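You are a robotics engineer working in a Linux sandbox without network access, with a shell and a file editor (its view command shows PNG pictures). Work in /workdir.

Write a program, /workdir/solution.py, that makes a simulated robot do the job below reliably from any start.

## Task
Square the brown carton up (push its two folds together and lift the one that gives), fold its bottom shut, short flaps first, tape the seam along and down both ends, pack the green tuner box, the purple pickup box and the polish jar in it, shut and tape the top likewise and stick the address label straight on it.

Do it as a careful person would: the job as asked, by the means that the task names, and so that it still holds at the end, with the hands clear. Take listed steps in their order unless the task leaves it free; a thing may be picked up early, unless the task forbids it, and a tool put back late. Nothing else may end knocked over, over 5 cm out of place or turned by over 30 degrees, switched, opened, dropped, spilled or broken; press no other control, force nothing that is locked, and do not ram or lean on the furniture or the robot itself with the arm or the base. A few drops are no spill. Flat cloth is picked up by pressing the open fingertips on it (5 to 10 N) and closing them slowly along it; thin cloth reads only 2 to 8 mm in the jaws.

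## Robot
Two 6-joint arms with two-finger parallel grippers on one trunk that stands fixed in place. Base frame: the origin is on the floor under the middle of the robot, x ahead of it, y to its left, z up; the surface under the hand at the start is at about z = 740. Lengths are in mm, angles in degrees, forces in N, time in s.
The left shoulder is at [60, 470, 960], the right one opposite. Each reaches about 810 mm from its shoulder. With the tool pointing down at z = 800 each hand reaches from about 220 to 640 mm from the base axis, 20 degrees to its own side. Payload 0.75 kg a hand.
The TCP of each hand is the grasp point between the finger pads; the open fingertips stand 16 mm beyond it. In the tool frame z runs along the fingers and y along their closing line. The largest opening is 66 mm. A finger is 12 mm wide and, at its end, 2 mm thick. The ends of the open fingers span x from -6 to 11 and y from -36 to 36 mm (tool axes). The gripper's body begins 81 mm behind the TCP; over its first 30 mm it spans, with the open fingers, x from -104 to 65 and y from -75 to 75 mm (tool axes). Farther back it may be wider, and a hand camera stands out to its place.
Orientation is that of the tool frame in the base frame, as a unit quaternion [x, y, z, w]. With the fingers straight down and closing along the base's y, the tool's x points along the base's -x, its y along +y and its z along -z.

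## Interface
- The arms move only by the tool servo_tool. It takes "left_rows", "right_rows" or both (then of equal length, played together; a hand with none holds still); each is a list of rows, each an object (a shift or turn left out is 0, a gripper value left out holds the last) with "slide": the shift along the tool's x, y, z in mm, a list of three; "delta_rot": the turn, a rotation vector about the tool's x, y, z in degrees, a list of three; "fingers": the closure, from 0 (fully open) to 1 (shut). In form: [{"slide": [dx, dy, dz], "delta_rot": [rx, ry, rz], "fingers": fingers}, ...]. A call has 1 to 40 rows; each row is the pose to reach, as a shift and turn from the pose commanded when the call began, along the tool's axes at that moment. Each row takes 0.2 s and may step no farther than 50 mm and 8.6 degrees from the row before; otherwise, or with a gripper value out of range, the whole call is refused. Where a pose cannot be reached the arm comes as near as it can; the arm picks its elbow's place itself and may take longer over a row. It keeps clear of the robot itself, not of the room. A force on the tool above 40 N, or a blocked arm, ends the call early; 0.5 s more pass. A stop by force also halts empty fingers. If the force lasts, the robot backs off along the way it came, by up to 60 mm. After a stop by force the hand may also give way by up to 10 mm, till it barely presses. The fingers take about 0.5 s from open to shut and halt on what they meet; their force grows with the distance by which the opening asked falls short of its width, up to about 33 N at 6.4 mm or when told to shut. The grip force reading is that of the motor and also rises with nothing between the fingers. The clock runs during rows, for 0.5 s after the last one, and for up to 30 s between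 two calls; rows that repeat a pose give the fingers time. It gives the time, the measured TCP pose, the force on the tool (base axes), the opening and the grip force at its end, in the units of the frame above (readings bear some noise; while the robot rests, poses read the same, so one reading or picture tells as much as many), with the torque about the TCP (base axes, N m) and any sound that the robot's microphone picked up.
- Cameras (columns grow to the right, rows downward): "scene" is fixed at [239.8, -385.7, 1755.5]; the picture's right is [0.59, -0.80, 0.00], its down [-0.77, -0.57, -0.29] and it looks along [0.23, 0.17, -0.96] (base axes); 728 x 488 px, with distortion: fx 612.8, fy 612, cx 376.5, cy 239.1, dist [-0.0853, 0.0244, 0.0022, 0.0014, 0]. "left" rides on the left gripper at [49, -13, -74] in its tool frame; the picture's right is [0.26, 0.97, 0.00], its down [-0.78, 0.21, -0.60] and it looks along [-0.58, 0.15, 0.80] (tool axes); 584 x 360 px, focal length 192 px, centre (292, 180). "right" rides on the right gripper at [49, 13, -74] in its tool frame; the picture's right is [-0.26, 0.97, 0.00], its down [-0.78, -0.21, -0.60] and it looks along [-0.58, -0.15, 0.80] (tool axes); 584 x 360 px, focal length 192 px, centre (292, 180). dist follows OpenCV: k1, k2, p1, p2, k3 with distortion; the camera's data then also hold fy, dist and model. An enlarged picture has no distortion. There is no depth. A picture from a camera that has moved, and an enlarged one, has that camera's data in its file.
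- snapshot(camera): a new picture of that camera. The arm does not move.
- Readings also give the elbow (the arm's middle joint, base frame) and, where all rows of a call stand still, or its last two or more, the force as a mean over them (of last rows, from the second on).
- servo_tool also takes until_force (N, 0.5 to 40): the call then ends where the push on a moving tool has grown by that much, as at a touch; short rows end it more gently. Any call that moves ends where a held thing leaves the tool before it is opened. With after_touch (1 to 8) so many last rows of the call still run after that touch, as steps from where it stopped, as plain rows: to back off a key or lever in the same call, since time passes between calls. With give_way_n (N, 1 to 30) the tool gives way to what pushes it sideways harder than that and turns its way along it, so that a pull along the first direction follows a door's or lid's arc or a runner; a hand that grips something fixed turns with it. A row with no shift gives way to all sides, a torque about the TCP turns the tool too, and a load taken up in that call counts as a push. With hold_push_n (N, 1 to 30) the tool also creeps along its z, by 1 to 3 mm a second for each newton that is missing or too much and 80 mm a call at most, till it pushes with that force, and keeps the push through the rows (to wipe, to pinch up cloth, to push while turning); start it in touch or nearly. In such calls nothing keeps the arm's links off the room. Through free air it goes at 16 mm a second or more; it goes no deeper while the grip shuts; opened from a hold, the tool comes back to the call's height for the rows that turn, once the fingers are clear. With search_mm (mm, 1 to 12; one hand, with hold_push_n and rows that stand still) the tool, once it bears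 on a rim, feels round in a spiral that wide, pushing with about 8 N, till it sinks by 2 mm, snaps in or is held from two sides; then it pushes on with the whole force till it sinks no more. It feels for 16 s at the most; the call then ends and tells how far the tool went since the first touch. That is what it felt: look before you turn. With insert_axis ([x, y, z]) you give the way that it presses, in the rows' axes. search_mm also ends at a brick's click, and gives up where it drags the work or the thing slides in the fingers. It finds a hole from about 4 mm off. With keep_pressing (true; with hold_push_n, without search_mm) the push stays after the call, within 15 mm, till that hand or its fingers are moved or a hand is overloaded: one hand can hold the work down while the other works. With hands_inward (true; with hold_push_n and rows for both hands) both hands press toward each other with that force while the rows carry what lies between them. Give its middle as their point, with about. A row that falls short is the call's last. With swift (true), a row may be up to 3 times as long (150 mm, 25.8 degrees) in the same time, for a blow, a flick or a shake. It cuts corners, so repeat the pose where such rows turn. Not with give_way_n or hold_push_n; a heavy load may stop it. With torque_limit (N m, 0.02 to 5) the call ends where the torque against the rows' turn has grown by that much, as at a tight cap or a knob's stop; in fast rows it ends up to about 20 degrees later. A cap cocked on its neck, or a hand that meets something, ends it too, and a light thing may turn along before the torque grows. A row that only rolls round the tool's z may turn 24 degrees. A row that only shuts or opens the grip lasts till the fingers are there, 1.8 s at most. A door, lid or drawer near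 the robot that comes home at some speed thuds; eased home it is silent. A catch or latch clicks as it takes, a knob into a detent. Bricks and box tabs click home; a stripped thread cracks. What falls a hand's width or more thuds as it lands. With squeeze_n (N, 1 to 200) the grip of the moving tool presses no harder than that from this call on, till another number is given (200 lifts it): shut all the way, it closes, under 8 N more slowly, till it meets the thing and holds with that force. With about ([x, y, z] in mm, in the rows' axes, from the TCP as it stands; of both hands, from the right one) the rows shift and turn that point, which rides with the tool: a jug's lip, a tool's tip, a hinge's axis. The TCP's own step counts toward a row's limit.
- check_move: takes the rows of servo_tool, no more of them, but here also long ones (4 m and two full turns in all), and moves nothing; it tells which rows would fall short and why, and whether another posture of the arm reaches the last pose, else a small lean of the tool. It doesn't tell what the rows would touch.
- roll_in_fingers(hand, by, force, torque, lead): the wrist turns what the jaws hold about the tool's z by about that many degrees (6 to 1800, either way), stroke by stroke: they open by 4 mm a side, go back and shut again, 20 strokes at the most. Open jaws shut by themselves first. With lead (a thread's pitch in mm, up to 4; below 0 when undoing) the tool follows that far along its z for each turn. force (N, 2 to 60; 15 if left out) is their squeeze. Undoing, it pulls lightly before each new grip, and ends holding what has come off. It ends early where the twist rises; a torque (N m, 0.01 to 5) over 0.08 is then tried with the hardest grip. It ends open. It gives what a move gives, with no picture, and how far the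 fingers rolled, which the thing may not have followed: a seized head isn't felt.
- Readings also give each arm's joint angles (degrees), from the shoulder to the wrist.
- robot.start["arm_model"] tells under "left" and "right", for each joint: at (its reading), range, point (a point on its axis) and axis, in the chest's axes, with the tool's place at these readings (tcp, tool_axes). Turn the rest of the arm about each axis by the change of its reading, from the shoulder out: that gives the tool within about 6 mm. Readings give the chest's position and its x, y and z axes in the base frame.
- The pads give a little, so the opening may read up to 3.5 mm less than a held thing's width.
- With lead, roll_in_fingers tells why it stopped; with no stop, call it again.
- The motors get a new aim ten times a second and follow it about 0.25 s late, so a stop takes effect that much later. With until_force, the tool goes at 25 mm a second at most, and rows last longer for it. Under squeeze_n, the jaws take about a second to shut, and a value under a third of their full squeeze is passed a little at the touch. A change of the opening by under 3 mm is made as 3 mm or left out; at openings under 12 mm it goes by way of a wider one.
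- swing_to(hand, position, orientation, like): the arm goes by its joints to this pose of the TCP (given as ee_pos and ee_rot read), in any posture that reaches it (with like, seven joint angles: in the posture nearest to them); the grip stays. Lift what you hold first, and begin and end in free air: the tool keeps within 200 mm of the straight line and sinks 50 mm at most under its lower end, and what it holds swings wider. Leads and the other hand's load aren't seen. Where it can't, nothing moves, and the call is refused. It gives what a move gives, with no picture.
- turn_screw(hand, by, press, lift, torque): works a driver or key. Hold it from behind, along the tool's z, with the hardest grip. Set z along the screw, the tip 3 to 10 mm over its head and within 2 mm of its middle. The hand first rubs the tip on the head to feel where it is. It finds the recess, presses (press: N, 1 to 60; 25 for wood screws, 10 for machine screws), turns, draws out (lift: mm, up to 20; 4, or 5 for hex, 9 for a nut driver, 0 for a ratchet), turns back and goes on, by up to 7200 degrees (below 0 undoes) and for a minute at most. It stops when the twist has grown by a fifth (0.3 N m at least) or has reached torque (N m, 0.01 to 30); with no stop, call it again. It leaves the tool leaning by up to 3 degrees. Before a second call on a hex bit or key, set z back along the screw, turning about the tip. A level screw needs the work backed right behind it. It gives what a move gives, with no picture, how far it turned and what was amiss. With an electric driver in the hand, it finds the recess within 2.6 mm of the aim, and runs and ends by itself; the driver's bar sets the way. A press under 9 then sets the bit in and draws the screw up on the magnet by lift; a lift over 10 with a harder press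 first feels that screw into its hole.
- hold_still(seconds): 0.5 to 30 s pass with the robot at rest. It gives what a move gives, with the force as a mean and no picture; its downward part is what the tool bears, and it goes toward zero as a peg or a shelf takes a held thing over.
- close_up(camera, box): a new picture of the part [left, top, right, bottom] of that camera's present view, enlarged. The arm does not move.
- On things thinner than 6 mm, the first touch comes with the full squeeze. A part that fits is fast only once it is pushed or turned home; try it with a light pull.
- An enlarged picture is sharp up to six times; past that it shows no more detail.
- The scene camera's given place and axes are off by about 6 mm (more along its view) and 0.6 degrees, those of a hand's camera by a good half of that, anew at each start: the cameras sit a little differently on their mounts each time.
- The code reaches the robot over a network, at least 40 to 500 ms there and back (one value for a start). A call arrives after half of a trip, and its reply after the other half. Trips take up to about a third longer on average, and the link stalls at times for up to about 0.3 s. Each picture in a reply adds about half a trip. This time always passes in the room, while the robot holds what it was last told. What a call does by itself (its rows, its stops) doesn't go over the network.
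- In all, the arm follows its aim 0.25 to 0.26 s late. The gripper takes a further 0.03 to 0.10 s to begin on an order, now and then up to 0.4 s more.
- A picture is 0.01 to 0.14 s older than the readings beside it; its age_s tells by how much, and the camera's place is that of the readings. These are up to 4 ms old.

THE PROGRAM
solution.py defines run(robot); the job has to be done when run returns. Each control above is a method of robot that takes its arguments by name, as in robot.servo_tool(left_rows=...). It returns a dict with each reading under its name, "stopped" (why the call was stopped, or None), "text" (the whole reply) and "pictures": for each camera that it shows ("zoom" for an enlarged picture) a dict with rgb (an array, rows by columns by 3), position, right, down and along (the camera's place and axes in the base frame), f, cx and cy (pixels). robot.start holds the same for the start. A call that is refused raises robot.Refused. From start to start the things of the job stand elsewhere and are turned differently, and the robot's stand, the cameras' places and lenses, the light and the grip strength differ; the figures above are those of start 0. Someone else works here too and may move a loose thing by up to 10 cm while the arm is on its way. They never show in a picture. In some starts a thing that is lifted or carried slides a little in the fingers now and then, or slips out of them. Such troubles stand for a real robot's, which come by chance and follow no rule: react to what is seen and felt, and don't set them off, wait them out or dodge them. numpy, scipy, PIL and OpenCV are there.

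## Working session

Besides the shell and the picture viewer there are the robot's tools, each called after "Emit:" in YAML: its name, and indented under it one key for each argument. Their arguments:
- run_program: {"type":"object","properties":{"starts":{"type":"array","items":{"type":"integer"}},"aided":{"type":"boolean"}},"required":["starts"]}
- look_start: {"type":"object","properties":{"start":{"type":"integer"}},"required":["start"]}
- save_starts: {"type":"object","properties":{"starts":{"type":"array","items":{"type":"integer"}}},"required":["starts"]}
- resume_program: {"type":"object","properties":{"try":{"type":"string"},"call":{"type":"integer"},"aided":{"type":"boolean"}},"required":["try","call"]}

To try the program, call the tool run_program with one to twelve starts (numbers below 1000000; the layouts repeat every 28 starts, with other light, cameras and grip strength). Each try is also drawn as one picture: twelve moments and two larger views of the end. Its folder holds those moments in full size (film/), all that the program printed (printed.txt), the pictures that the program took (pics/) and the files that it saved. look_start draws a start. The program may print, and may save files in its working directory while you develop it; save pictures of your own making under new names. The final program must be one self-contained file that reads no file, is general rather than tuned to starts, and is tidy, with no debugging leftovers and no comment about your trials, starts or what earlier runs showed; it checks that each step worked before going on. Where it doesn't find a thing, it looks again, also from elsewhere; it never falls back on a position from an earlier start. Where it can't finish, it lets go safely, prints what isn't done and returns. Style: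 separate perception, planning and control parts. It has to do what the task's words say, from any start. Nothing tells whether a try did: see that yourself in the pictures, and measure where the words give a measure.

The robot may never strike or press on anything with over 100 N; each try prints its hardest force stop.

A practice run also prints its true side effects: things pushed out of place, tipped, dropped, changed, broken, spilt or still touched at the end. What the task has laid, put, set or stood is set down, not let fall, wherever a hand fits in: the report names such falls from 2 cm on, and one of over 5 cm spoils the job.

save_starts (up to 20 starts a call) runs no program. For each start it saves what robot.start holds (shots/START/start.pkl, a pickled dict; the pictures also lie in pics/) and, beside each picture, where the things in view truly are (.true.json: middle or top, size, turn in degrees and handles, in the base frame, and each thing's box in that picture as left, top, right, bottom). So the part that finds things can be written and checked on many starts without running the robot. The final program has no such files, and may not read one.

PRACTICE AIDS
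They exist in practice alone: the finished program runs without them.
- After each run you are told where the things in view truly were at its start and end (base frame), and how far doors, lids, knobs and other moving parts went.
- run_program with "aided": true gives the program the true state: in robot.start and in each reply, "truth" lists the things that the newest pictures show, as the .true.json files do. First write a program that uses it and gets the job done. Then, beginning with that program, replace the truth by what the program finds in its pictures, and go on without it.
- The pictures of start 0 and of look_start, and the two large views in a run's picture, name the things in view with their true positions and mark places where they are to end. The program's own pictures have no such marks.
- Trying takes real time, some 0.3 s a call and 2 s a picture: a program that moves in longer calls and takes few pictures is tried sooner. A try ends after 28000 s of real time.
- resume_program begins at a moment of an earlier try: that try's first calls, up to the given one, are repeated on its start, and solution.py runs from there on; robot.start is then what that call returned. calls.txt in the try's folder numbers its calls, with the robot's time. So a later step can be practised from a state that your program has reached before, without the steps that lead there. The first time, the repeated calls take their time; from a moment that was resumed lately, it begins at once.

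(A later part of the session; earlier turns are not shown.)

```bash
cd /workdir; for s in 5 20; do echo "== $s"; cut -c1-210 runs/086_start$s/log.txt | tail -n +1 | head -120; done
```

```text
== 5
  err tape  16,12,1 label 3,14,1 leafl ? green 3,12,1 purpl 3,11,1 polis 1,13,0 carton 8,11,1,0 | [-0.9  0.2 -0.2 -1.4  2.   2.2] [ 1.  -0.2 -0.   1.  -3.8 -3.6]
     ~ survey done #30 t=72 cpu 4: wall 2
plan reach the purple p (0,0,26 0) 0.0
[put] #41 t=99 | L 9,-82,905 lag 1,0,-2 F 1,5,-7 w 66 q 95,45,47,0,88,95
plan reach the polish j (0,0,26 0) 0.0
[put] #52 t=125 | L 10,2,902 lag 0,-2,1 F -1,2,-7 w 66 q 96,26,81,0,73,96
plan reach the green tu (-28,0,28 0.312) 0.4
[put] #63 t=151 | L -20,85,905 lag 2,-3,0 F 0,1,-8 w 66 q 102,12,102,0,67,101
     ~ clear_table done #64 t=151 cpu 3: wall -
plan find room for the  499,-59,740 0.3
plan square the carton ((-90 0) 0) 0.0
   see #69 0.88 500,-58,5,2,0,0,1,1 err 9,12,0,0
[bend_corners] #101 t=220 | R 484,-155,930 lag -1,0,1 F 16,9,-1 w 66
     ~  C 494,-55,742 y-87.0 t0; wall 83
[lift_fold] #104 t=223 | L 463,238,1152 lag 0,-2,2 F -13,3,-10 w 0 | R 484,-175,1000 lag 2,0,0 F -1,0,-7 w 66
     ~  C 494,-55,742 y-87.0 t0; wall 69
   see #110 0.98 500,-45,4,70,0,0,1,0 err 6,10,1,0
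plan square the carton ((-90 0) 0) 0.1
   see #115 0.93 501,-44,4,70,2,0,0,1 err 7,11,1,0
[lift_fold] #146 t=270 | L 466,98,763 lag 0,-4,-1 F 9,-7,-8 w 0 | R 484,-166,983 lag 0,0,2 F 2,2,-6 w 66
     ~  C 494,-51,742 y-87.0 t0; wall 69
   see #152 0.98 500,-41,4,70,1,1,1,0 err 6,10,1,0
plan square the carton ((-90 0) 0) 0.1
   see #157 0.94 500,-40,4,70,2,0,0,0 err 6,11,1,0
[lift_fold] #188 t=325 | L 466,99,761 lag 0,-1,1 F 10,-7,-7 w 0 | R 483,-163,985 lag 0,1,1 F 0,0,-6 w 66
     ~  C 493,-47,742 y-88.0 t0; wall 69
   see #194 0.98 499,-37,4,70,1,1,1,0 err 6,10,2,0
plan square the carton ((-90 0) 0) 0.4
   see #199 0.93 500,-37,3,70,2,1,0,0 err 7,10,1,0
[lift_fold] #230 t=379 | L 469,104,763 lag -2,-1,-1 F 10,-7,-8 w 0 | R 479,-156,982 lag 2,-1,3 F 0,1,-7 w 66
     ~  C 493,-42,742 y-88.0 t0; wall 69
   see #236 0.97 499,-32,3,70,1,1,1,0 err 6,10,1,0
plan square the carton ((-90 0) 25) 0.4
   see #241 0.93 500,-32,3,70,3,1,0,0 err 7,10,1,0
[lift_fold] #272 t=433 | L 470,109,762 lag -1,-1,0 F 10,-6,-7 w 0 | R 478,-153,984 lag 2,1,2 F 0,2,-6 w 66
     ~  C 493,-37,742 y-89.0 t0; wall 69
   see #278 0.97 499,-27,2,70,1,2,1,0 err 6,10,1,0
plan square the carton ((-90 0) 25) 0.4
   see #283 0.94 500,-26,2,70,3,2,0,0 err 7,11,1,0
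[lift_fold] #314 t=487 | L 471,112,762 lag -2,1,0 F 10,-7,-8 w 0 | R 478,-148,983 lag 1,1,2 F 2,1,-6 w 66
     ~  C 493,-31,742 y-89.0 t0; wall 69
   see #320 0.97 499,-21,2,70,1,3,1,0 err 6,10,1,0
plan square the carton ((-90 0) 25) 0.4
   see #325 0.93 499,-21,2,70,2,5,0,0 err 6,10,1,0
[lift_fold] #356 t=540 | L 471,122,761 lag -1,-2,1 F 10,-7,-8 w 0 | R 476,-141,985 lag 2,0,1 F 1,1,-6 w 66
     ~  C 494,-27,742 y-89.0 t0; wall 69
   see #362 0.98 500,-16,2,70,1,7,1,0 err 6,11,1,0
FAILED square_up #362 Trouble('the carton would not open') square_up:1912 < run:2508
     ~ end C 494,-27,742 y-89.0 t0; wall 69
[end] #363 t=550 | L 464,226,1118 lag 1,-1,1 F -1,0,-8 w 0 | R 462,-325,1115 lag 2,0,4 F 11,1,2 w 66
== 20
  err tape  10,2,1 label 7,2,1 leafl ? green 6,2,1 purpl 7,3,0 polis 5,2,0 carton 9,2,0,0 | [-1.7 -0.5  0.3  3.2 -0.3 -5.2] [ 0.7  0.2 -0.1 -0.9 -2.4  0.3]
     ~ survey done #30 t=66 cpu 4: C 476,-262,742 y-78.0 t0; wall 2
plan reach the polish j (0,0,26 0) 0.0
[put] #41 t=89 | L 8,-81,902 lag 2,-1,1 F -1,-2,-6 w 66 q 95,45,48,0,88,95
plan reach the green tu (0,0,26 0.075) 0.1
[put] #52 t=113 | L 12,1,902 lag 2,-1,2 F 0,-2,-7 w 66 q 103,28,79,-15,77,106
plan reach the purple p (0,0,26 0.075) 0.1
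[put] #63 t=137 | L 5,85,900 lag 1,-3,4 F 0,0,-8 w 66
     ~ clear_table done #64 t=137 cpu 3: wall 2
plan find room for the  435,-200,740 0.9
plan slide the carton 0,-85,26 0.0
   see #69 0.96 485,-260,12,2,1,0,1,2 err ?
   see #83 0.94 443,-200,10,2,1,1,0,2 err ?
plan square the carton ((-90 0) 0) 0.5
   see #88 0.83 440,-202,10,2,2,3,1,2 err 7,0,0,0
[bend_corners] #121 t=232 | R 432,-303,928 lag 1,0,-1 F 13,3,-1 w 66
     ~  C 433,-195,742 y-81.0 t0; wall 84
[lift_fold] #124 t=234 | L 404,90,1150 lag -2,-2,4 F 1,-2,-6 w 0 | R 434,-324,996 lag 2,1,1 F 0,0,-7 w 66
     ~  C 433,-195,742 y-81.0 t0; wall 70
   see #130 0.90 440,-194,9,71,0,1,0,0 err 7,1,0,0
     ~ square_up done #131 t=239 cpu 14: C 433,-195,742 y-81.0 t0; wall 70
plan stand the carton u ((360 -230 40) (1 50 28 0)) 0.9
   see #135 0.93 439,-193,9,71,2,1,0,1 err 6,2,0,0
   see #145 0.93 398,-200,63,67,2,0,1,2 err 6,1,-1,1
     ~ stand_up done #146 t=273 cpu 1: C 325,-259,876 y-26.0 t90; wall 66; Blrfb 0,0,-1,0; Tlrfb -1,-,0,1
plan find room to work (400 -200 30) 1.0
plan fold the back flap (90 45 180) 0.5
plan hold the short fla (-83 40 0 42 180) 0.1
plan fold the front fla (-97 -38 0 0) 0.4
plan press the back fla (-88 -68 180 -10) 0.9
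plan fold the right fla (10 -15 0) 0.5
   see #151 0.92 397,-201,63,67,2,1,1,1 err 6,0,-1,1
   see #158 0.88 392,-182,32,67,3,0,2,0 err 7,1,0,1
[pull_square] #161 t=304 | L 434,-86,1001 lag 0,0,-3 F 13,-21,4 w 2 | R 479,-297,992 lag 0,2,-4 F 1,1,2 w 2
     ~  C 318,-246,877 y-59.0 t90; wall 89; Blrfb 0,0,-1,0; Tlrfb -,0,0,1
[fold_right] #165 t=313 | R 435,-219,1040 lag 0,-2,3 F -2,0,-7 w 56
     ~  C 314,-238,876 y-60.0 t90; wall 87; Blrfb 0,49,-1,-1; Tlrfb -,0,1,0
plan hold the carton (-30 -45 180) 0.0
   see #170 0.87 398,-194,31,87,-1,-2,49,0 err 6,4,1,0
   follow #178 0.88 396,-194,31,87,-1,-2,49,0 err 6,2,1,0
   press l 0,-3,2 8
[fold_left] #185 t=341 | L 427,-83,924 lag 0,-3,2 F -1,2,9 w 40
     ~  C 322,-254,877 y-59.0 t90; wall 91; Blrfb 107,49,-1,0; Tlrfb -1,-,1,0
   follow #192 0.52 396,-194,31,87,100,-2,49,0 err 10,0,-1,-1
   press r 1,0,0 7
   follow #197 0.95 392,-190,32,88,100,-2,100,0 err 7,2,1,0
[pin_right] #197 t=351 | R 403,-286,920 lag 1,0,0 F 3,1,10 w 0
     ~  C 308,-235,876 y-59.0 t90; wall 88; Blrfb 112,102,-1,0
   press r 0,-1,-1 13
   press r 2,0,-1 13
[fold_back] #210 t=374 | L 342,-32,1016 lag 1,3,4 F 1,-1,-6 w 26 | R 460,-252,930 lag 2,0,-1 F 12,1,8 w 0
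     ~  C 288,-244,876 y-63.0 t90; wall 90; Blrfb 89,89,-1,90; Tlrfb -,0,0,-1
   see #215 0.82 371,-203,27,91,90,-1,90,90 err 4,1,0,1
   see #219 0.82 371,-203,27,91,90,-1,90,90 err 4,1,0,1
   press l 3,-4,0 19
[fold_front] #223 t=387 | L 326,-123,935 lag 3,-4,0 F 5,-13,28 w 48
     ~  C 289,-240,876 y-63.0 t90; wall 89; Blrfb 90,90,90,90
     ~ close_flaps done #226 t=389 cpu 10: C 288,-240,876 y-63.0 t90; wall 89; Blrfb 90,90,90,90
   see #230 0.93 374,-198,27,89,90,89,90,90 err 7,2,0,0
plan steady the carton (55 140 30 0) 0.5
plan reach the tape gun 5 0.3
[take_gun] #237 t=418 | R 529,-463,1030 lag 0,-2,5 F 0,0,-11 w 22
     ~  C 287,-239,876 y-63.0 t89; wall 89; Blrfb 90,90,90,90
   gunfit -1,0,2 1,-3,-1 0.78
  gun #243 U0 -135,1,-44 phi -43 lag -1,0,-3 w 22
  gun #244 U0 -130,0,-43 phi -43 lag -5,1,-4 w 22 rip
  gun #245 U5 -134,1,-43 phi -43 lag -2,0,-3 w 22
  gun #246 U5 -129,0,10 phi -43 lag -5,1,-6 w 22 rip
  gun #247 U5 20,5,15 phi -12 lag -1,-4,3 w 22 rip rip rip rip
[steady] #251 t=441 | L 404,-124,938 lag 3,1,-1 F 12,-13,22 w 0
     ~  C 290,-240,876 y-63.0 t90; wall 89; Blrfb 90,90,90,90
  gun #253 U0 53,5,13 phi -6 lag -3,-3,5 w 22 rip
   follow #256 0.91 375,-199,28,90,90,89,90,90 err 6,1,1,1
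  gun #257 U0 117,3,11 phi 48 lag -1,-2,-1 w 22 rip rip
  gun #258 U0 121,2,11 phi 48 lag 0,-2,-1 w 22
  gun #259 U0 131,3,4 phi 47 lag -3,-3,3 w 22
  gun #260 U-9 139,1,4 phi 55 lag 1,-2,-6 w 22
  gun #261 U-9 134,-4,5 phi 60 lag 2,0,-16 w 22
  gun #262 U-9 134,-9,-5 phi 58 lag -2,-1,-38 w 22
  gun #263 U-12 134,0,11 phi 55 lag 7,1,-14 w 22
  gun #264 U-12 130,-2,3 phi 60 lag 6,2,-13 w 22
  gun #265 U-17 134,-3,5 phi 59 lag 3,0,-16 w 22
  gun #266 U-17 133,-9,-4 phi 58 lag -1,-2,-38 w 22
  gun #267 U-20 132,0,4 phi 55 lag 7,1,-6 w 22
  gun #268 U-20 129,-1,3 phi 60 lag 6,1,-13 w 22
  gun #269 U-27 134,-2,5 phi 60 lag 2,0,-15 w 22
  gun #270 U-27 131,-9,-5 phi 58 lag 0,-1,-35 w 22
  gun #271 U-30 132,-1,6 phi 56 lag 7,2,-7 w 22
  gun #272 U-30 127,-3,2 phi 60 lag 8,3,-11 w 22
  gun #273 U-38 133,-4,3 phi 59 lag 4,1,-15 w 22
  gun #274 U-38 121,-1,-37 phi 56 lag 15,5,-9 w 22
  gun #275 U-41 131,1,-4 phi 56 lag 6,3,4 w 22
  gun #276 U-41 124,0,-7 phi 60 lag 12,4,-4 w 22
  gun #277 U-49 123,-1,-10 phi 61 lag 11,5,2 w 22
  gun #278 U-53 124,0,-9 phi 60 lag 10,4,0 w 22
  gun #279 U-53 125,-10,-16 phi 58 lag 5,4,-25 w 22
  gun #280 U-56 130,-12,-16 phi 45 lag 3,3,-29 w 22
  gun #281 U-56 131,-17,-16 phi 38 lag 3,4,-34 w 22
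  gun #282 U-56 134,-22,-19 phi 38 lag 1,6,-39 w 22
  gun #283 U-56 136,-26,-21 phi 38 lag -1,7,-44 w 22
  gun #284 U-56 133,-22,-31 phi 42 lag -2,6,-38 w 23
plan reach the tape gun 5 0.3
[put] #293 t=519 | R 526,-654,855 lag 2,0,1 F 1,1,-6 w 53
   see #298 0.90 395,-262,41,89,90,89,90,90 err 7,0,1,0
  TAPE False R 28,25,22,23,21,18,17,0,0 L 1,0,0,0,-2,0,-3,2,-1 T min 61
plan steady the carton (55 140 30 0) 0.6
plan reach the tape gun 5 0.3
[take_gun] #309 t=557 | R 611,-482,1034 lag 0,0,0 F -18,7,-8 w 22
     ~  C 320,-318,876 y-50.0 t90; wall 89; Blrfb 89,89,90,90; Tlrfb -,0,-,-8
   gunfit 1,-1,-1 1,-2,-1 0.80
[steady] #316 t=566 | L 408,-180,938 lag 2,-1,-1 F 10,-13,21 w 0 q 53,55,42,51,40,-63
     ~  C 318,-320,876 y-50.0 t90; wall 89; Blrfb 89,89,90,90; Tlrfb -1,-,3,-10
  gun #319 U0 -134,1,-46 phi -43 lag -1,-1,0 w 22
  gun #320 U0 -132,1,-46 phi -43 lag -4,-1,0 w 22 rip
  gun #321 U0 -117,0,15 phi -45 lag -14,4,-5 w 22
  gun #322 U3 -125,-10,-12 phi -47 lag -3,2,-22 w 24
  gun #323 U11 -131,-9,-12 phi -47 lag 2,-1,-23 w 24
  gun #324 U11 -116,-1,14 phi -45 lag -14,4,-4 w 22
  gun #325 U14 -129,-10,-13 phi -47 lag 0,0,-22 w 23
  gun #326 U21 -130,-8,-14 phi -47 lag 2,-2,-22 w 24
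```

```bash
cd /workdir; for s in 44 1 2 19; do echo "== $s"; grep -E "gun #|gunfit|TAPE|steady|follow|FAILED|heard|!|label|note" runs/086_start$s/log.txt | cut -c1-170 | sed 's/phi //; s/gun #//' | tail -n +4; done
```

```text
== 44
   follow #203 0.92 414,-212,30,88,-3,1,49,0 err 2,3,0,2
   follow #221 0.39 414,-212,30,88,100,1,49,0 err 9,-6,1,1
   follow #226 0.77 414,-201,33,88,100,1,100,0 err 3,3,1,1
plan steady the carton (30 140 30 0) 0.5
   gunfit -3,-1,-2 0,-15,0 0.68
  268 U0 -137,-1,-44 -43 lag 2,0,-1 w 22
  269 U0 -131,-2,-42 -44 lag -4,2,-2 w 22
  270 U0 -127,-2,10 -44 lag -4,2,-3 w 22 rip rip
  271 U0 20,-1,16 -12 lag 0,1,1 w 22 rip rip rip
[steady] #275 t=490 | L 437,-142,937 lag 4,0,0 F 8,-9,20 w 0 q 47,55,42,56,50,-71
  277 U0 51,1,15 -5 lag -2,0,3 w 22 rip
   follow #280 0.91 405,-200,37,89,90,91,90,91 err 2,1,1,0
  281 U0 114,-1,10 49 lag 1,3,1 w 22 rip rip rip
  282 U0 118,-1,10 49 lag 1,3,1 w 22
  283 U0 122,-1,10 49 lag 1,3,1 w 22
  284 U0 127,-2,10 49 lag -1,4,1 w 22
  285 U0 134,-1,9 49 lag -2,3,2 w 22
  286 U0 140,1,1 48 lag -3,2,8 w 22
  287 U1 136,0,-3 56 lag 3,3,2 w 22
  288 U1 128,-2,-7 60 lag 9,6,-3 w 23 rip
  289 U-7 132,-2,-12 60 lag 4,4,2 w 23
  290 U-7 131,-2,-47 56 lag 4,4,1 w 23 rip
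  291 U-7 132,-1,-48 45 lag 3,4,2 w 23 snap
  TAPE True R 41,41,35,33,40,37,30,1,0 L 72,71,70,69,74,72,64,1,0 T min 58
   follow #455 0.87 439,-201,30,92,1,4,50,0 err 6,1,1,4
   follow #470 0.83 441,-203,30,93,100,4,50,0 err 7,-1,1,5
   follow #475 0.88 441,-202,30,93,100,4,100,0 err 8,0,1,5
plan steady the carton (80 140 30 0) 1.0
   gunfit -1,0,1 0,-15,0 0.71
  517 U0 -135,-1,-47 -43 lag 0,2,2 w 22
  518 U0 -128,-4,-45 -44 lag -7,4,1 w 22
  519 U8 -133,-3,-45 -43 lag -2,2,0 w 22 rip snap rip
  520 U8 -126,-4,8 -44 lag -7,3,-2 w 23 snap rip rip
  521 U8 18,1,13 -12 lag 0,0,4 w 22 rip rip rip rip
[steady] #525 t=917 | L 444,-116,853 lag 1,0,0 F 6,-6,16 w 0 q 44,60,49,66,50,-90
  527 U0 50,2,12 -5 lag -3,-1,6 w 22 rip
   follow #530 0.82 431,-213,33,92,90,92,90,92 err 8,0,1,4
  531 U0 115,-2,8 49 lag 0,3,3 w 22 rip rip
  532 U0 119,-2,8 49 lag 0,3,3 w 22
  533 U0 125,-2,7 49 lag -2,3,3 w 22
  534 U0 133,1,1 48 lag -4,1,8 w 22
  535 U-6 137,-3,1 56 lag 0,3,-1 w 22
  536 U-6 135,-7,3 60 lag 0,5,-12 w 22
  537 U-6 136,-13,-14 58 lag -5,5,-27 w 23
  538 U-9 130,-3,-3 57 lag 5,6,5 w 22
  539 U-9 126,-4,0 61 lag 6,5,-6 w 22
  540 U-17 133,-6,1 61 lag 1,4,-9 w 22
  541 U-17 136,-13,-15 58 lag -5,4,-26 w 23
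  542 U-20 129,-1,-2 57 lag 6,5,5 w 22
  543 U-20 127,-3,-1 61 lag 7,4,-7 w 22
  544 U-28 133,-5,1 61 lag 1,4,-9 w 22
  545 U-28 139,-13,-15 58 lag -7,5,-27 w 22
  546 U-31 131,-1,-2 57 lag 4,5,5 w 22
  547 U-31 129,-5,0 61 lag 5,6,-8 w 22
  548 U-38 133,-6,2 61 lag 0,5,-10 w 22
  549 U-38 134,-14,-14 59 lag -4,6,-27 w 22
  550 U-41 130,0,-4 57 lag 6,5,6 w 22
  551 U-41 127,-3,-2 61 lag 6,5,-6 w 22
  552 U-49 132,-5,1 61 lag 1,4,-8 w 22
  553 U-49 136,-15,-8 58 lag -6,5,-33 w 22
  554 U-52 132,-7,-29 44 lag 6,4,-19 w 22 snap
  TAPE False R 37,23,22,19,17,20,21,24,19 L 1,0,0,0,0,49,58,57,53 T min 58
plan steady the carton (80 140 30 0) 1.9
   gunfit -3,-1,-2 1,-16,0 0.74
[steady] #587 t=1037 | L 464,-146,853 lag 2,-1,1 F 11,-10,13 w 0 q 46,69,30,57,49,-75
  590 U0 -136,-1,-46 -43 lag 0,1,0 w 22
  591 U0 -131,-3,-43 -43 lag -4,3,-2 w 22 rip
  592 U0 -124,-4,16 -44 lag -8,4,-9 w 22 rip rip
  593 U0 20,2,15 -12 lag -1,-1,2 w 22 rip rip rip
  594 U0 52,2,14 -5 lag -3,-1,4 w 22 rip
   follow #597 0.77 459,-244,37,92,90,92,90,92 err 9,2,0,4
  598 U0 112,0,11 49 lag 2,2,1 w 22 rip rip
  599 U0 116,-1,11 49 lag 1,2,1 w 22
  600 U0 122,1,10 49 lag 1,1,1 w 22
  601 U0 129,2,9 48 lag -1,0,1 w 22
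  602 U0 136,5,0 48 lag -2,-1,8 w 22
  603 U-3 136,3,-2 56 lag 3,0,1 w 22
  604 U-3 127,1,-7 60 lag 8,2,-3 w 23 rip
  605 U-11 128,2,-9 60 lag 7,2,0 w 23
  606 U-15 127,2,-11 60 lag 8,2,1 w 23
  607 U-15 127,2,-45 57 lag 8,2,0 w 23 rip snap rip
  608 U-15 128,1,-48 45 lag 7,2,2 w 23 snap
  TAPE True R 44,29,25,25,28,26,29,24,-99 L 80,79,77,78,75,78,73,54,48 T min 56
FAILED label #631 Trouble('no way to take the label') best:1065 < best:2557 < plan_label:1599 < take_label:2353 < label:2383
== 1
   follow #198 0.91 388,-181,28,89,100,1,100,-1 err -5,-1,-2,1
plan steady the carton (30 140 30 0) 0.4
   gunfit 0,-2,-4 1,-13,-1 0.88
  242 U0 -136,1,-48 -43 lag 0,-1,1 w 22
  243 U0 -134,0,-47 -43 lag -1,0,1 w 22
  244 U0 -130,0,7 -43 lag -4,0,-2 w 22 rip rip
  245 U0 21,1,18 -12 lag 0,-2,-1 w 22 rip rip rip rip
[steady] #249 t=446 | L 417,-127,937 lag 1,-1,-1 F 14,-14,21 w 0
  251 U0 52,1,18 -5 lag -2,-2,0 w 22 rip
   follow #254 0.87 376,-182,31,87,90,91,90,91 err -5,-1,0,-1
  255 U0 114,0,13 49 lag 0,-1,-1 w 22 rip rip rip
  256 U0 118,-1,13 49 lag 1,0,-1 w 22
  257 U0 122,0,13 49 lag 1,-1,-2 w 22
  258 U0 126,0,13 49 lag 1,0,-2 w 22
  259 U0 139,3,3 48 lag -5,-3,6 w 22
  260 U-1 138,1,-2 55 lag 2,0,0 w 22
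  261 U-1 132,-1,-10 59 lag 6,2,-3 w 22 rip
  262 U-1 131,0,-49 56 lag 4,2,3 w 22 rip
  263 U-1 131,0,-50 44 lag 4,2,4 w 22 snap
  TAPE True R 47,46,45,47,44,42,41,4,1 L 57,57,56,54,58,55,52,0,0 T min 56
   follow #427 0.90 442,-202,29,92,1,1,50,0 err 2,-4,-1,4
   follow #441 0.92 442,-203,29,93,100,1,50,0 err 2,-4,-1,5
   follow #446 0.95 443,-204,29,93,100,1,100,0 err 3,-4,-1,5
plan steady the carton (80 140 30 0) 1.1
   gunfit 0,-1,-3 1,-13,-1 0.88
  488 U0 -136,-2,-46 -43 lag 1,1,1 w 22
  489 U0 -134,-3,-45 -43 lag -1,2,-1 w 22 rip
  490 U0 -130,-4,7 -43 lag -4,4,-3 w 22 snap rip rip
  491 U0 24,-3,20 -13 lag -3,1,-2 w 22 rip rip rip rip rip
[steady] #495 t=861 | L 446,-116,853 lag 2,1,0 F -12,12,16 w 0 q 44,61,46,65,52,-89
  497 U0 55,-2,20 -5 lag -5,0,-1 w 22 rip
   follow #500 0.89 431,-211,31,93,90,92,90,92 err 2,-4,0,5
  501 U0 118,0,12 49 lag -3,0,-1 w 22 rip rip
  502 U0 122,-1,11 49 lag -3,0,-1 w 22
  503 U0 126,-1,11 49 lag -3,0,0 w 22
  504 U0 130,-1,11 49 lag -3,1,-1 w 22
  505 U0 142,4,0 47 lag -7,-3,8 w 22
  506 U3 137,3,-5 55 lag 2,0,4 w 22
  507 U3 133,1,-12 59 lag 5,1,0 w 22 rip
  508 U3 131,2,-50 56 lag 5,1,4 w 22 rip snap rip
  509 U3 130,2,-53 44 lag 5,2,7 w 22
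  510 U3 137,0,-54 37 lag 0,1,2 w 22
  511 U3 141,-3,-58 36 lag -1,1,-3 w 22
  512 U3 142,-3,-62 36 lag -2,1,-6 w 22
  513 U3 145,-3,-70 38 lag -4,1,-5 w 22
  TAPE True R 40,38,36,36,36,39,40,36,35 L 53,53,51,49,48,46,44,46,46 T min 56
plan take the label (2.28 (0 -20 -90) 26 26 14) 2.3
   label #541 0,-3,0,0,-1,0 0.99 at 568,10,815 19 [569.0, 10.0, 815.0] -71.0 0
   label #551 0,0,0,0,0,0 0.00 at 568,10,815 19 [458.0, -180.0, 930.0] -152.0 28
   follow #554 0.87 431,-214,31,93,90,92,90,92 err 2,-6,0,5
plan press the label on (180 65 180) 0.1
   label #560 -1,-2,-1,0,1,-1 1.00 at 461,-186,874 -57 [461.0, -185.0, 871.0] -152.0 28
   label #576 -4,6,-1,1,0,-3 1.00 at 460,-180,846 -59 [466.0, -172.0, 845.0] -151.0 0
     ~ label done #579 t=1017 cpu 1: C 511,-159,792 y-57.0 t90; wall 87; Tlrfb 90,90,90,90
== 2
   follow #200 0.88 389,-174,31,88,100,-1,100,-1 err -3,8,1,0
plan steady the carton (30 140 30 0) 0.4
   gunfit -1,0,2 0,-16,0 0.79
  242 U0 -135,0,-48 -43 lag 0,-1,2 w 22
  243 U0 -127,-1,-45 -44 lag -6,1,2 w 22
  244 U8 -132,1,-45 -44 lag -2,-1,1 w 22
  245 U8 -127,0,7 -44 lag -6,1,0 w 23 rip rip
  246 U8 18,3,13 -12 lag 0,-2,3 w 22 rip rip rip rip
[steady] #250 t=440 | L 416,-118,936 lag 2,-1,1 F 8,-8,20 w 0
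  252 U0 52,3,13 -5 lag -3,-1,6 w 22 rip
   follow #255 0.88 378,-175,30,91,90,92,90,91 err -1,4,1,1
  256 U0 117,0,8 49 lag -2,-1,3 w 22 rip rip rip
  257 U0 120,0,8 49 lag -2,-1,3 w 22
  258 U0 124,-1,8 49 lag -1,0,3 w 22
  259 U0 132,0,5 49 lag -5,-1,5 w 22
  260 U0 136,0,2 49 lag -4,-1,8 w 22
  261 U-3 136,-4,3 56 lag -2,-1,-5 w 22
  262 U-3 128,-8,0 62 lag -1,1,-8 w 22
  263 U-11 129,-5,-1 62 lag -1,0,-6 w 22
  264 U-15 133,-5,-1 61 lag -2,-1,-7 w 22
  265 U-15 130,-5,-13 58 lag 1,-2,-28 w 23
  266 U-18 131,-3,-3 57 lag 4,5,5 w 22
  267 U-18 128,-4,-9 60 lag 7,6,-1 w 22
  268 U-26 130,-2,-12 61 lag 4,3,4 w 22 rip
  269 U-30 130,-2,-12 61 lag 5,4,4 w 23
  270 U-30 129,1,-48 57 lag 5,3,4 w 23 rip
  271 U-30 130,0,-51 45 lag 4,2,5 w 23 snap
  TAPE True R 35,35,42,36,47,35,34,2,0 L 75,74,74,74,75,73,64,-1,-2 T min 58
   follow #436 0.87 437,-198,30,90,3,1,50,0 err -2,12,1,-1
   follow #450 0.85 438,-201,30,90,100,1,50,0 err -1,10,1,0
   follow #455 0.95 439,-199,30,90,100,1,100,0 err 0,11,1,-1
plan steady the carton (80 140 30 0) 0.9
   gunfit -1,-1,-2 1,-13,0 0.77
  497 U0 -134,0,-49 -43 lag -1,-1,3 w 22
  498 U0 -129,0,-46 -44 lag -5,0,2 w 22 rip
  499 U6 -132,2,-45 -43 lag -2,-2,0 w 22
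  500 U6 -127,-1,8 -44 lag -6,1,-1 w 23 snap rip rip
  501 U6 21,5,13 -12 lag -1,-4,4 w 22 rip rip rip rip
[steady] #505 t=857 | L 439,-110,852 lag 2,-1,2 F 3,-3,16 w 0 q 44,58,53,67,49,-92
  507 U0 51,4,12 -5 lag -3,-3,6 w 23 rip
   follow #510 0.89 426,-208,32,90,90,92,90,92 err 0,9,1,-1
  511 U0 113,4,7 49 lag 0,-2,5 w 22 rip rip
  512 U0 116,3,7 50 lag 1,-1,5 w 22
  513 U0 121,2,7 50 lag 0,-1,5 w 22
  514 U0 125,4,7 49 lag 1,-1,5 w 22
  515 U0 135,7,1 48 lag -3,-5,9 w 21
  516 U-4 137,5,-8 56 lag 2,-1,7 w 22
  517 U-4 128,3,-14 60 lag 8,0,3 w 23 rip
  518 U-11 132,4,-17 60 lag 4,-1,7 w 23
  519 U-11 131,4,-49 56 lag 5,-1,4 w 23 rip snap rip
  520 U-11 131,4,-50 45 lag 3,-2,4 w 23 rip snap
  TAPE True R 41,43,38,35,38,40,43,39,39 L 58,58,56,55,59,49,55,45,42 T min 55
plan take the label (1.47 (0 -20 -90) 12 26 14) 1.5
   label #548 -1,-1,-2,0,0,0 1.00 at 513,85,815 -0 [516.0, 76.0, 815.0] -90.0 0
   label #558 0,0,0,0,0,0 0.00 at 513,85,815 -0 [455.0, -185.0, 930.0] -150.0 28
   follow #561 0.89 429,-212,33,90,90,92,90,92 err 0,8,1,-1
plan press the label on (180 65 180) 0.1
   label #567 -1,-3,-1,0,2,0 0.98 at 458,-181,873 -55 [457.0, -190.0, 871.0] -149.0 28
   label #583 0,-2,-1,0,0,-1 1.00 at 456,-177,846 -57 [455.0, -185.0, 845.0] -150.0 0
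     ~ label done #586 t=1007 cpu 1: C 503,-172,792 y-58.0 t90; wall 90; Tlrfb 90,90,90,90
== 19
   follow #194 0.79 394,-184,31,88,100,-1,100,1 err 1,1,0,0
plan steady the carton (30 140 30 0) 0.4
   gunfit -3,-1,-1 0,-13,-1 0.85
  236 U0 -135,-1,-44 -43 lag 0,1,-2 w 22
  237 U0 -133,-1,-43 -43 lag -2,-1,-2 w 22
  238 U0 -127,-1,10 -44 lag -5,0,-4 w 23 rip
   !239 stopped in row 34 (right hand): the arm was blocked; the commanded pose is now t
  239 U0 -59,5,-4 -1 lag 0,0,0 w 32 rip rip rip
[steady] #243 t=446 | L 418,-137,960 lag 6,8,-23 F 2,-2,3 w 0
  245 U0 65,2,22 -7 lag -11,0,-2 w 22
   follow #248 0.00 386,-186,34,89,90,91,90,91 err 80,-181,11,1
  249 U0 137,-2,17 44 lag -10,4,-15 w 22
  250 U0 143,-2,18 45 lag -12,4,-15 w 22
  251 U0 145,-2,19 45 lag -12,5,-16 w 22
  252 U0 150,-3,19 45 lag -12,5,-16 w 22
  253 U0 154,-4,20 45 lag -12,6,-17 w 22
  254 U0 158,-3,21 45 lag -13,5,-17 w 22
  255 U0 162,-4,22 45 lag -13,6,-18 w 22
  256 U0 166,-3,23 45 lag -13,6,-19 w 22
  257 U0 171,-4,23 45 lag -14,6,-19 w 22
  258 U0 174,-5,23 45 lag -13,7,-19 w 22
  259 U0 178,-5,24 45 lag -14,7,-20 w 22
   note 260 right hand out of reach, approached as far as the arm can: row 2 (row 2: the arm is stretched; short by 5.0 mm and 1.0 degrees)
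  260 U38 141,-5,24 47 lag 0,0,0 w 22
  261 U38 120,-3,-3 62 lag 12,6,-3 w 22
  262 U30 124,-6,0 60 lag 12,7,-10 w 22 snap
  263 U26 123,-6,1 60 lag 13,6,-11 w 22
  264 U26 115,-7,-23 57 lag 18,8,-20 w 22
  265 U23 133,-5,10 55 lag 7,3,-12 w 22
  266 U23 125,-4,6 59 lag 12,5,-18 w 22
  267 U15 123,-4,-1 60 lag 12,5,-9 w 22
  268 U11 122,-4,0 60 lag 12,5,-9 w 22
  269 U11 119,-3,-33 57 lag 15,5,-11 w 22
  270 U8 132,-4,9 55 lag 8,3,-11 w 22
  271 U8 126,-4,5 59 lag 11,5,-16 w 22
  272 U0 123,-6,1 60 lag 12,7,-10 w 22
  273 U-4 123,-6,0 60 lag 12,7,-9 w 22
  274 U-4 121,-4,-36 57 lag 14,6,-9 w 22
  275 U-7 132,-3,6 55 lag 7,3,-8 w 22
  276 U-7 126,-3,5 59 lag 12,4,-18 w 22
  277 U-15 121,-3,0 60 lag 14,4,-9 w 22
  278 U-19 121,-3,0 60 lag 13,5,-9 w 22
  279 U-19 120,-3,-37 57 lag 14,5,-8 w 22
  280 U-22 131,-1,4 56 lag 7,1,-4 w 22
  281 U-22 124,-4,2 59 lag 13,4,-14 w 22
  282 U-30 122,-3,0 60 lag 13,5,-9 w 22
  283 U-34 122,-2,0 60 lag 13,4,-9 w 22
  284 U-34 120,-1,-38 57 lag 14,3,-7 w 22
  285 U-37 126,0,-39 44 lag 9,-1,-8 w 22
  286 U-37 129,-1,-44 37 lag 9,-1,-8 w 22
  287 U-37 129,-1,-51 37 lag 10,-1,-10 w 22
  288 U-37 130,-2,-56 37 lag 9,0,-11 w 22
  289 U-37 132,-1,-63 39 lag 9,-1,-11 w 22
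FAILED tape #316 Trouble('the carton is not to be seen') see_carton:1819 < see:2538 < tape:2275 < run:2508
```

```bash
cd /workdir; cat dev/shape.py; sed -n 300,375p dev/plan.py
```

```text
def lattice(xs, ys, zs):
    return np.array(np.meshgrid(xs, ys, zs), float).reshape(3, -1).T


def cuboid(size, middle=(0, 0, 0)):
    return lattice(*[(-s / 2, s / 2) for s in size]) + middle


def cylinder(radius, low, high, n=20):
    a = np.linspace(0, 2 * np.pi, n, endpoint=False)
    return np.array([(radius * np.cos(t), radius * np.sin(t), z) for t in a for z in (low, high)])


def place(x, y, yaw, z=TABLE):
    return pose((x, y, z), rz(yaw))


def heading(v):
    return np.degrees(np.arctan2(v[1], v[0]))


def wrapped(angle, period=360.0):
    return (angle + period / 2) % period - period / 2


LENGTH, WIDTH, WALL, FLAP, CARD = 240.0, 170.0, 101.0, 85.5, 3.5
SIDES = ('left', 'front', 'right', 'back')


def wall_frames(corner):
    """Frames in the middle of the carton's walls (x along the wall, y inward, z toward the upper flaps) and their lengths.

    The carton's own frame has x along the seam toward the left and y toward the front wall; corner is 90 when it is square.
    """
    c, s = WIDTH / 2 * np.cos(np.radians(corner)), WIDTH / 2 * np.sin(np.radians(corner))
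    ends = np.array([(LENGTH / 2 - c, -s, 0), (LENGTH / 2 + c, s, 0), (c - LENGTH / 2, s, 0), (-LENGTH / 2 - c, -s, 0)])
    return [(pose((a + b) / 2, rz(heading(b - a))) @ pose((0, -CARD / 2, 0)), length)
            for a, b, length in zip(ends, np.roll(ends, -1, axis=0), (WIDTH, LENGTH) * 2)]


def hinge_height(length):
    return 51.0 if length == LENGTH else 47.0


def carton_solids(K, corner, upper, lower):
    """The twelve panels of the carton; upper and lower give the angles by which its flaps are folded in."""
    out = []
    for (F, length), up, down in zip(wall_frames(corner), upper, lower):
        h = hinge_height(length)
        out.append(apply(K @ F, cuboid((length, CARD, 2 * h))))
        for k, angle in ((1, up), (-1, down)):
            c, s = np.cos(np.radians(angle)), np.sin(np.radians(angle))
            panel = cuboid((length - 3, CARD, FLAP), (0, 0, FLAP / 2)) @ np.array([[1, 0, 0], [0, c, -s], [0, s, c]])
            out.append(apply(K @ F, (panel + (0, 0, h)) * (1, 1, k)))
    return out


def lying_frame(x, y, yaw, corner):
    """The carton's frame when its front wall lies at this place on the table, the bottom flaps toward the robot."""
    c, s = WIDTH / 2 * np.cos(np.radians(corner)), WIDTH / 2 * np.sin(np.radians(corner))
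    return place(x, y, yaw) @ pose((0, -c, CARD + s), np.column_stack([Y, -Z, -X]))


class Carton:
    """The carton: values are x, y, its turn, its corner's angle and the angles of the upper flaps; z tells how it stands."""

    name = 'carton'
    LYING, BOTTOM_UP, TOP_UP = TABLE, TABLE + 136.5, TABLE + 53.5

    def __init__(self, values=None, z=TABLE):
        self.values, self.z = None if values is None else np.array(values, float), z

    @property
    def base(self):
        return place(*self.values[:3])

    @property
    def frame(self):
        x, y, yaw, corner = self.values[:4]
        return lying_frame(x, y, yaw, corner) if self.z == self.LYING else place(x, y, yaw + 90, self.z)

    @property
    def seam(self):
        """The frame in the middle of the upper opening, at the height of the short flaps' hinges."""
        return self.frame @ pose((0, 0, hinge_height(WIDTH)))

    def hinge(self, side):
        """The frame on an upper flap's hinge: x along it, y inward, z up."""
        F, length = wall_frames(self.values[3])[SIDES.index(side)]
        return self.frame @ F @ pose((0, 0, hinge_height(length)))

    @property
    def solids(self):
        return carton_solids(self.frame, self.values[3], self.values[4:], [90.0 * (self.z == self.TOP_UP)] * 4)

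    def parts(self, values):
        return {'brown': Carton(values, self.z).solids}

    @property
    def blocks(self):
        P = apply(inv(self.base), np.vstack(self.solids))
        return [Block(self.base @ pose((P.min(0) + P.max(0)) / 2), np.ptp(P, axis=0))]


ITEMS = {'green tuner box': (115.0, 50.0, 34.0), 'purple pickup box': (90.0, 52.0, 38.0), 'polish jar': (52.0, 52.0, 42.0)}
FEEDER, LABEL = (120.0, 118.0, 75.0), (46.0, 76.0, 0.4)
EASEL = pose(R=ry(30))
HANDLE = cuboid((129, 18, 29), (-125, -24, 0))
ROLL = cylinder(52.5, -23, 25, 24) + (0, 1.5, 0)
ROLLER = vec(105.0, -63.5, 0)
ON_ROLLER = cylinder(12, -23, 25, 12) + ROLLER
STRIP = np.array([(x, y, z) for x, y in ((47, 23), (46, 22), (95, -70), (94, -71)) for z in (-23, 25)], float)
GUN = np.vstack([cylinder(54, -29, 29, 8), lattice((94, 118), (-74, -38), (-29, 29)), lattice((-193, -130), (-33, -11), (-18, 18))])


def item_solids(name, T):
    size = ITEMS[name]
    return [apply(T, cylinder(size[0] / 2, 0, size[2]) if name == 'polish jar' else cuboid(size, (0, 0, size[2] / 2)))]


def finger_points(opening, side):
    return np.vstack([lattice((-3 - 0.25 * d, 11 + 0.24 * d), [side * (opening / 2 + w) for w in (0, 2 + 0.36 * d)], (16 - d,))
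                      for d in (0, 20, 42, 65)])


BODY = np.vstack([lattice((-25, 25), (-75, -38, 0, 38, 75), (-72, -97)),
                  lattice((-104, -65), (-22, 22), (-81, -108, -135)),
                  lattice((45, 66), (-22, 22), (-66, -86)),
                  lattice((-32, 32), (-28, 28), (-120, -160, -200, -225))])
FOREARM = lattice((-30, 30), (-30, 30), (0, 75, 150, 225, 290))


def hand_points(opening=66.0):
    """Points on the outside of a hand, in the tool frame."""
    return np.vstack([finger_points(opening, -1), finger_points(opening, 1), BODY])


class Block:
    """An obstacle: a box given by the pose of its middle and its size."""

    def __init__(self, T, size):
        self.T, self.half = T, np.asarray(size, float) / 2

    def distance(self, points):
        d = np.abs((points - self.T[:3, 3]) @ self.T[:3, :3]) - self.half
        return np.linalg.norm(np.maximum(d, 0), axis=-1) + np.minimum(d.max(axis=-1), 0)

    @property
    def corners(self):
        return apply(self.T, cuboid(2 * self.half))


def standing_block(T, size):
    return Block(T @ pose((0, 0, size[2] / 2)), size)


SHELF = 833.0
PLATFORM = Block(pose((-120, 0, SHELF - 200)), (600, 1180, 400))
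POST = Block(pose((-250, 0, 1200)), (240, 240, 800))
TOP = Block(pose((600, 0, TABLE - 100)), (900, 2400, 200))


def column(hand):
    return Block(pose((60, 470 * SIDE[hand], 900)), (150, 150, 180))


def arm_blocks(hand, q):
    upper, fore, _, tool = links(hand, q)
    return [Block(upper @ pose((15, 0, 150)), (110, 80, 380)), Block(fore @ pose((0, 0, 150)), (70, 75, 340)),
            Block(tool @ pose((-19, 0, -105)), (172, 50, 75)), Block(tool @ pose((0, 0, -85)), (52, 152, 30)),
            Block(tool @ pose((0, 0, -28)), (44, 100, 88)), Block(tool @ pose((0, 0, -165)), (66, 60, 130))]


def direction(azimuth, down=0.0):
    return rz(azimuth) @ ry(down) @ X


def level(azimuth, down, roll=0.0):
    """Tool axes with the fingers pointing this way and the jaws level, the camera under them; then rolled."""
    return aim(direction(azimuth, down), direction(azimuth + 90)) @ rz(roll)


def leaning(way, angle):
    """The direction that leans from straight down toward a level direction by this angle."""
    return -Z * np.cos(np.radians(angle)) + unit(way) * np.sin(np.radians(angle))
                + shortfall(min(b.distance(apply(T, BODY)).min() for T in path for b in (body_block(carton), front[0])), 16, 4)
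                + shortfall(clearance(path[-1:], front, 0), 14, 4) - grasp[0] / 100)

    return best([(x, lean, pin[-1], swivel) for x in (-88, -97) for lean in (-45, -52, -60, -68) for swivel in (-25, -18, -10)],
                cost, 'press the back flap down', 8)


GUN_WIDTH = 22.0
GUN_GRASP = pose((-80, -22.5, -3), ry(-38) @ np.diag([1.0, -1, -1]))

# The roller's way by the seam, in rows of x, z, the handle's lean, and the push along x and z.
GUN_SHOWN = [(-185, -20, -30), (-195, 20, -12), (-175, 30, -40)]
TAPE_START = [(-165, -46, -43, 0, 0), (-150, -46, -43, 0, 0)]
TAPE_UP = [(-135.5, -46, -43, 6, 0), (-135.5, -22, -43, 7, 2), (-135.5, 2, -42, 7, 3)]
TAPE_OVER = [(-134, 14, -38, 5, 4), (-130, 24, -30, 3, 4), (-115, 25, -20, 3, 0), (-100, 18, -12, 3, -8), (-40, 17, -12, 3, -10), (20, 17, -12, 3, -10),
             (19, 17, -12, 0, -10)]
TAPE_ALONG = [(45, 17, -4, 3, -10), (75, 16, 18, 3, -10), (100, 14, 42, 2, -9), (112, 13, 50, 1, -9)]
TAPE_DOWN = [(135.5, 2, 57, -3, -5), (135.5, -10, 60, -8, -3), (135.5, -30, 60, -8, -3), (135.5, -46, 56, -8, -3)]
TAPE_CUT = [(136, -47, 44, -5, -3), (138, -52, 37, -4, -3), (138, -60, 37, -4, -3), (138, -67, 37, -4, -3), (139, -74, 39, -4, -3)]
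TAPE_OFF = [(168, -15, 40), (168, 30, 40), (145, 75, 40)]


def plan_gun(F, grasp):
    """The hand's pose on the lying gun, swivelled a little where the wrist needs that."""
    T = F @ pose(29 * Z) @ grasp
    options = {turn: pose(T[:3, 3], rz(turn) @ T[:3, :3]) for turn in (0, -5, 5, -10, 10, -14, 14)}

    def cost(turn):
        T = options[turn]
        return strain('right', line(shifted(T, 120 * Z), T, 10)) + (turn / 16) ** 2

    return options[best(options, cost, 'reach the tape gun', 12)]


def gun_pose(U, x, z, lean, grasp=GUN_GRASP):
    """The tool pose that has the gun's roller at a point by the seam, its handle leaning toward the left end."""
    down = -(ry(lean) @ Z)
    R = np.column_stack([down, np.cross(Y, down), Y])
    return U @ pose(vec(x, 0, z) - R @ ROLLER, R) @ grasp


def gun_path(U, rows, grasp=GUN_GRASP):
    return [gun_pose(U, *row[:3], grasp) for row in rows]


def bent_strain(path):
    """Where the right hand bears a weight or has to press, its elbow has to stay well bent."""
    path = path[:1] + route(path[0], path[1:], 60, 15)
    margin_left = ease('right', path)
    if margin_left <= 0:
        return 99.0
    return shortfall(margin_left, 20, 3) + shortfall(follow('right', path, postures('right', path[0])[0])[:, 2].min(), 62, 45)


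def tape_cost(carton):
    return bent_strain(gun_path(carton.seam, TAPE_START[:1] + TAPE_OVER[1::2] + TAPE_ALONG + TAPE_DOWN[::2] + TAPE_CUT[-1:]))


def pressing_cost(carton):
    return bent_strain([high_pinch(carton.hinge('back'), (-97, -52, 180, -25), *row) for row in FLATTENING[::3] + TILTING[::2] + SHUTTING[-1:]])


def plan_steadying(carton, blocks):
    """Where the left hand presses on the back flap while the gun goes by."""
    path = gun_path(carton.seam, TAPE_OVER[-1:] + TAPE_ALONG + TAPE_DOWN[::2] + TAPE_CUT[-1:])
    path = route(path[0], path[1:], 20, 10)
    gun = [Block(T @ inv(GUN_GRASP) @ pose(middle), size) for T in path for size, middle in (((108, 108, 58), (0, 0, 0)), ((70, 60, 58), (85, -46, 0)))]

    def cost(option):
        T = reaching(carton.seam, (option[0], -68, SURFACE), option[1:])
        return (strain('left', [shifted(T, 40 * Z), T]) + shortfall(clearance([T], gun, 0), 20, 8) + shortfall(clearance([T], blocks, 0), 25, 8)
                + option[0] / 200 + (50 - option[2]) / 80)

    x, *way = best([(x, azimuth, down, roll) for x in (30, 55, 80) for azimuth in (130, 140, 150) for down in (30, 40, 50) for roll in (0,)],
                   cost, 'steady the carton')
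    return (x, -68, SURFACE), way
```

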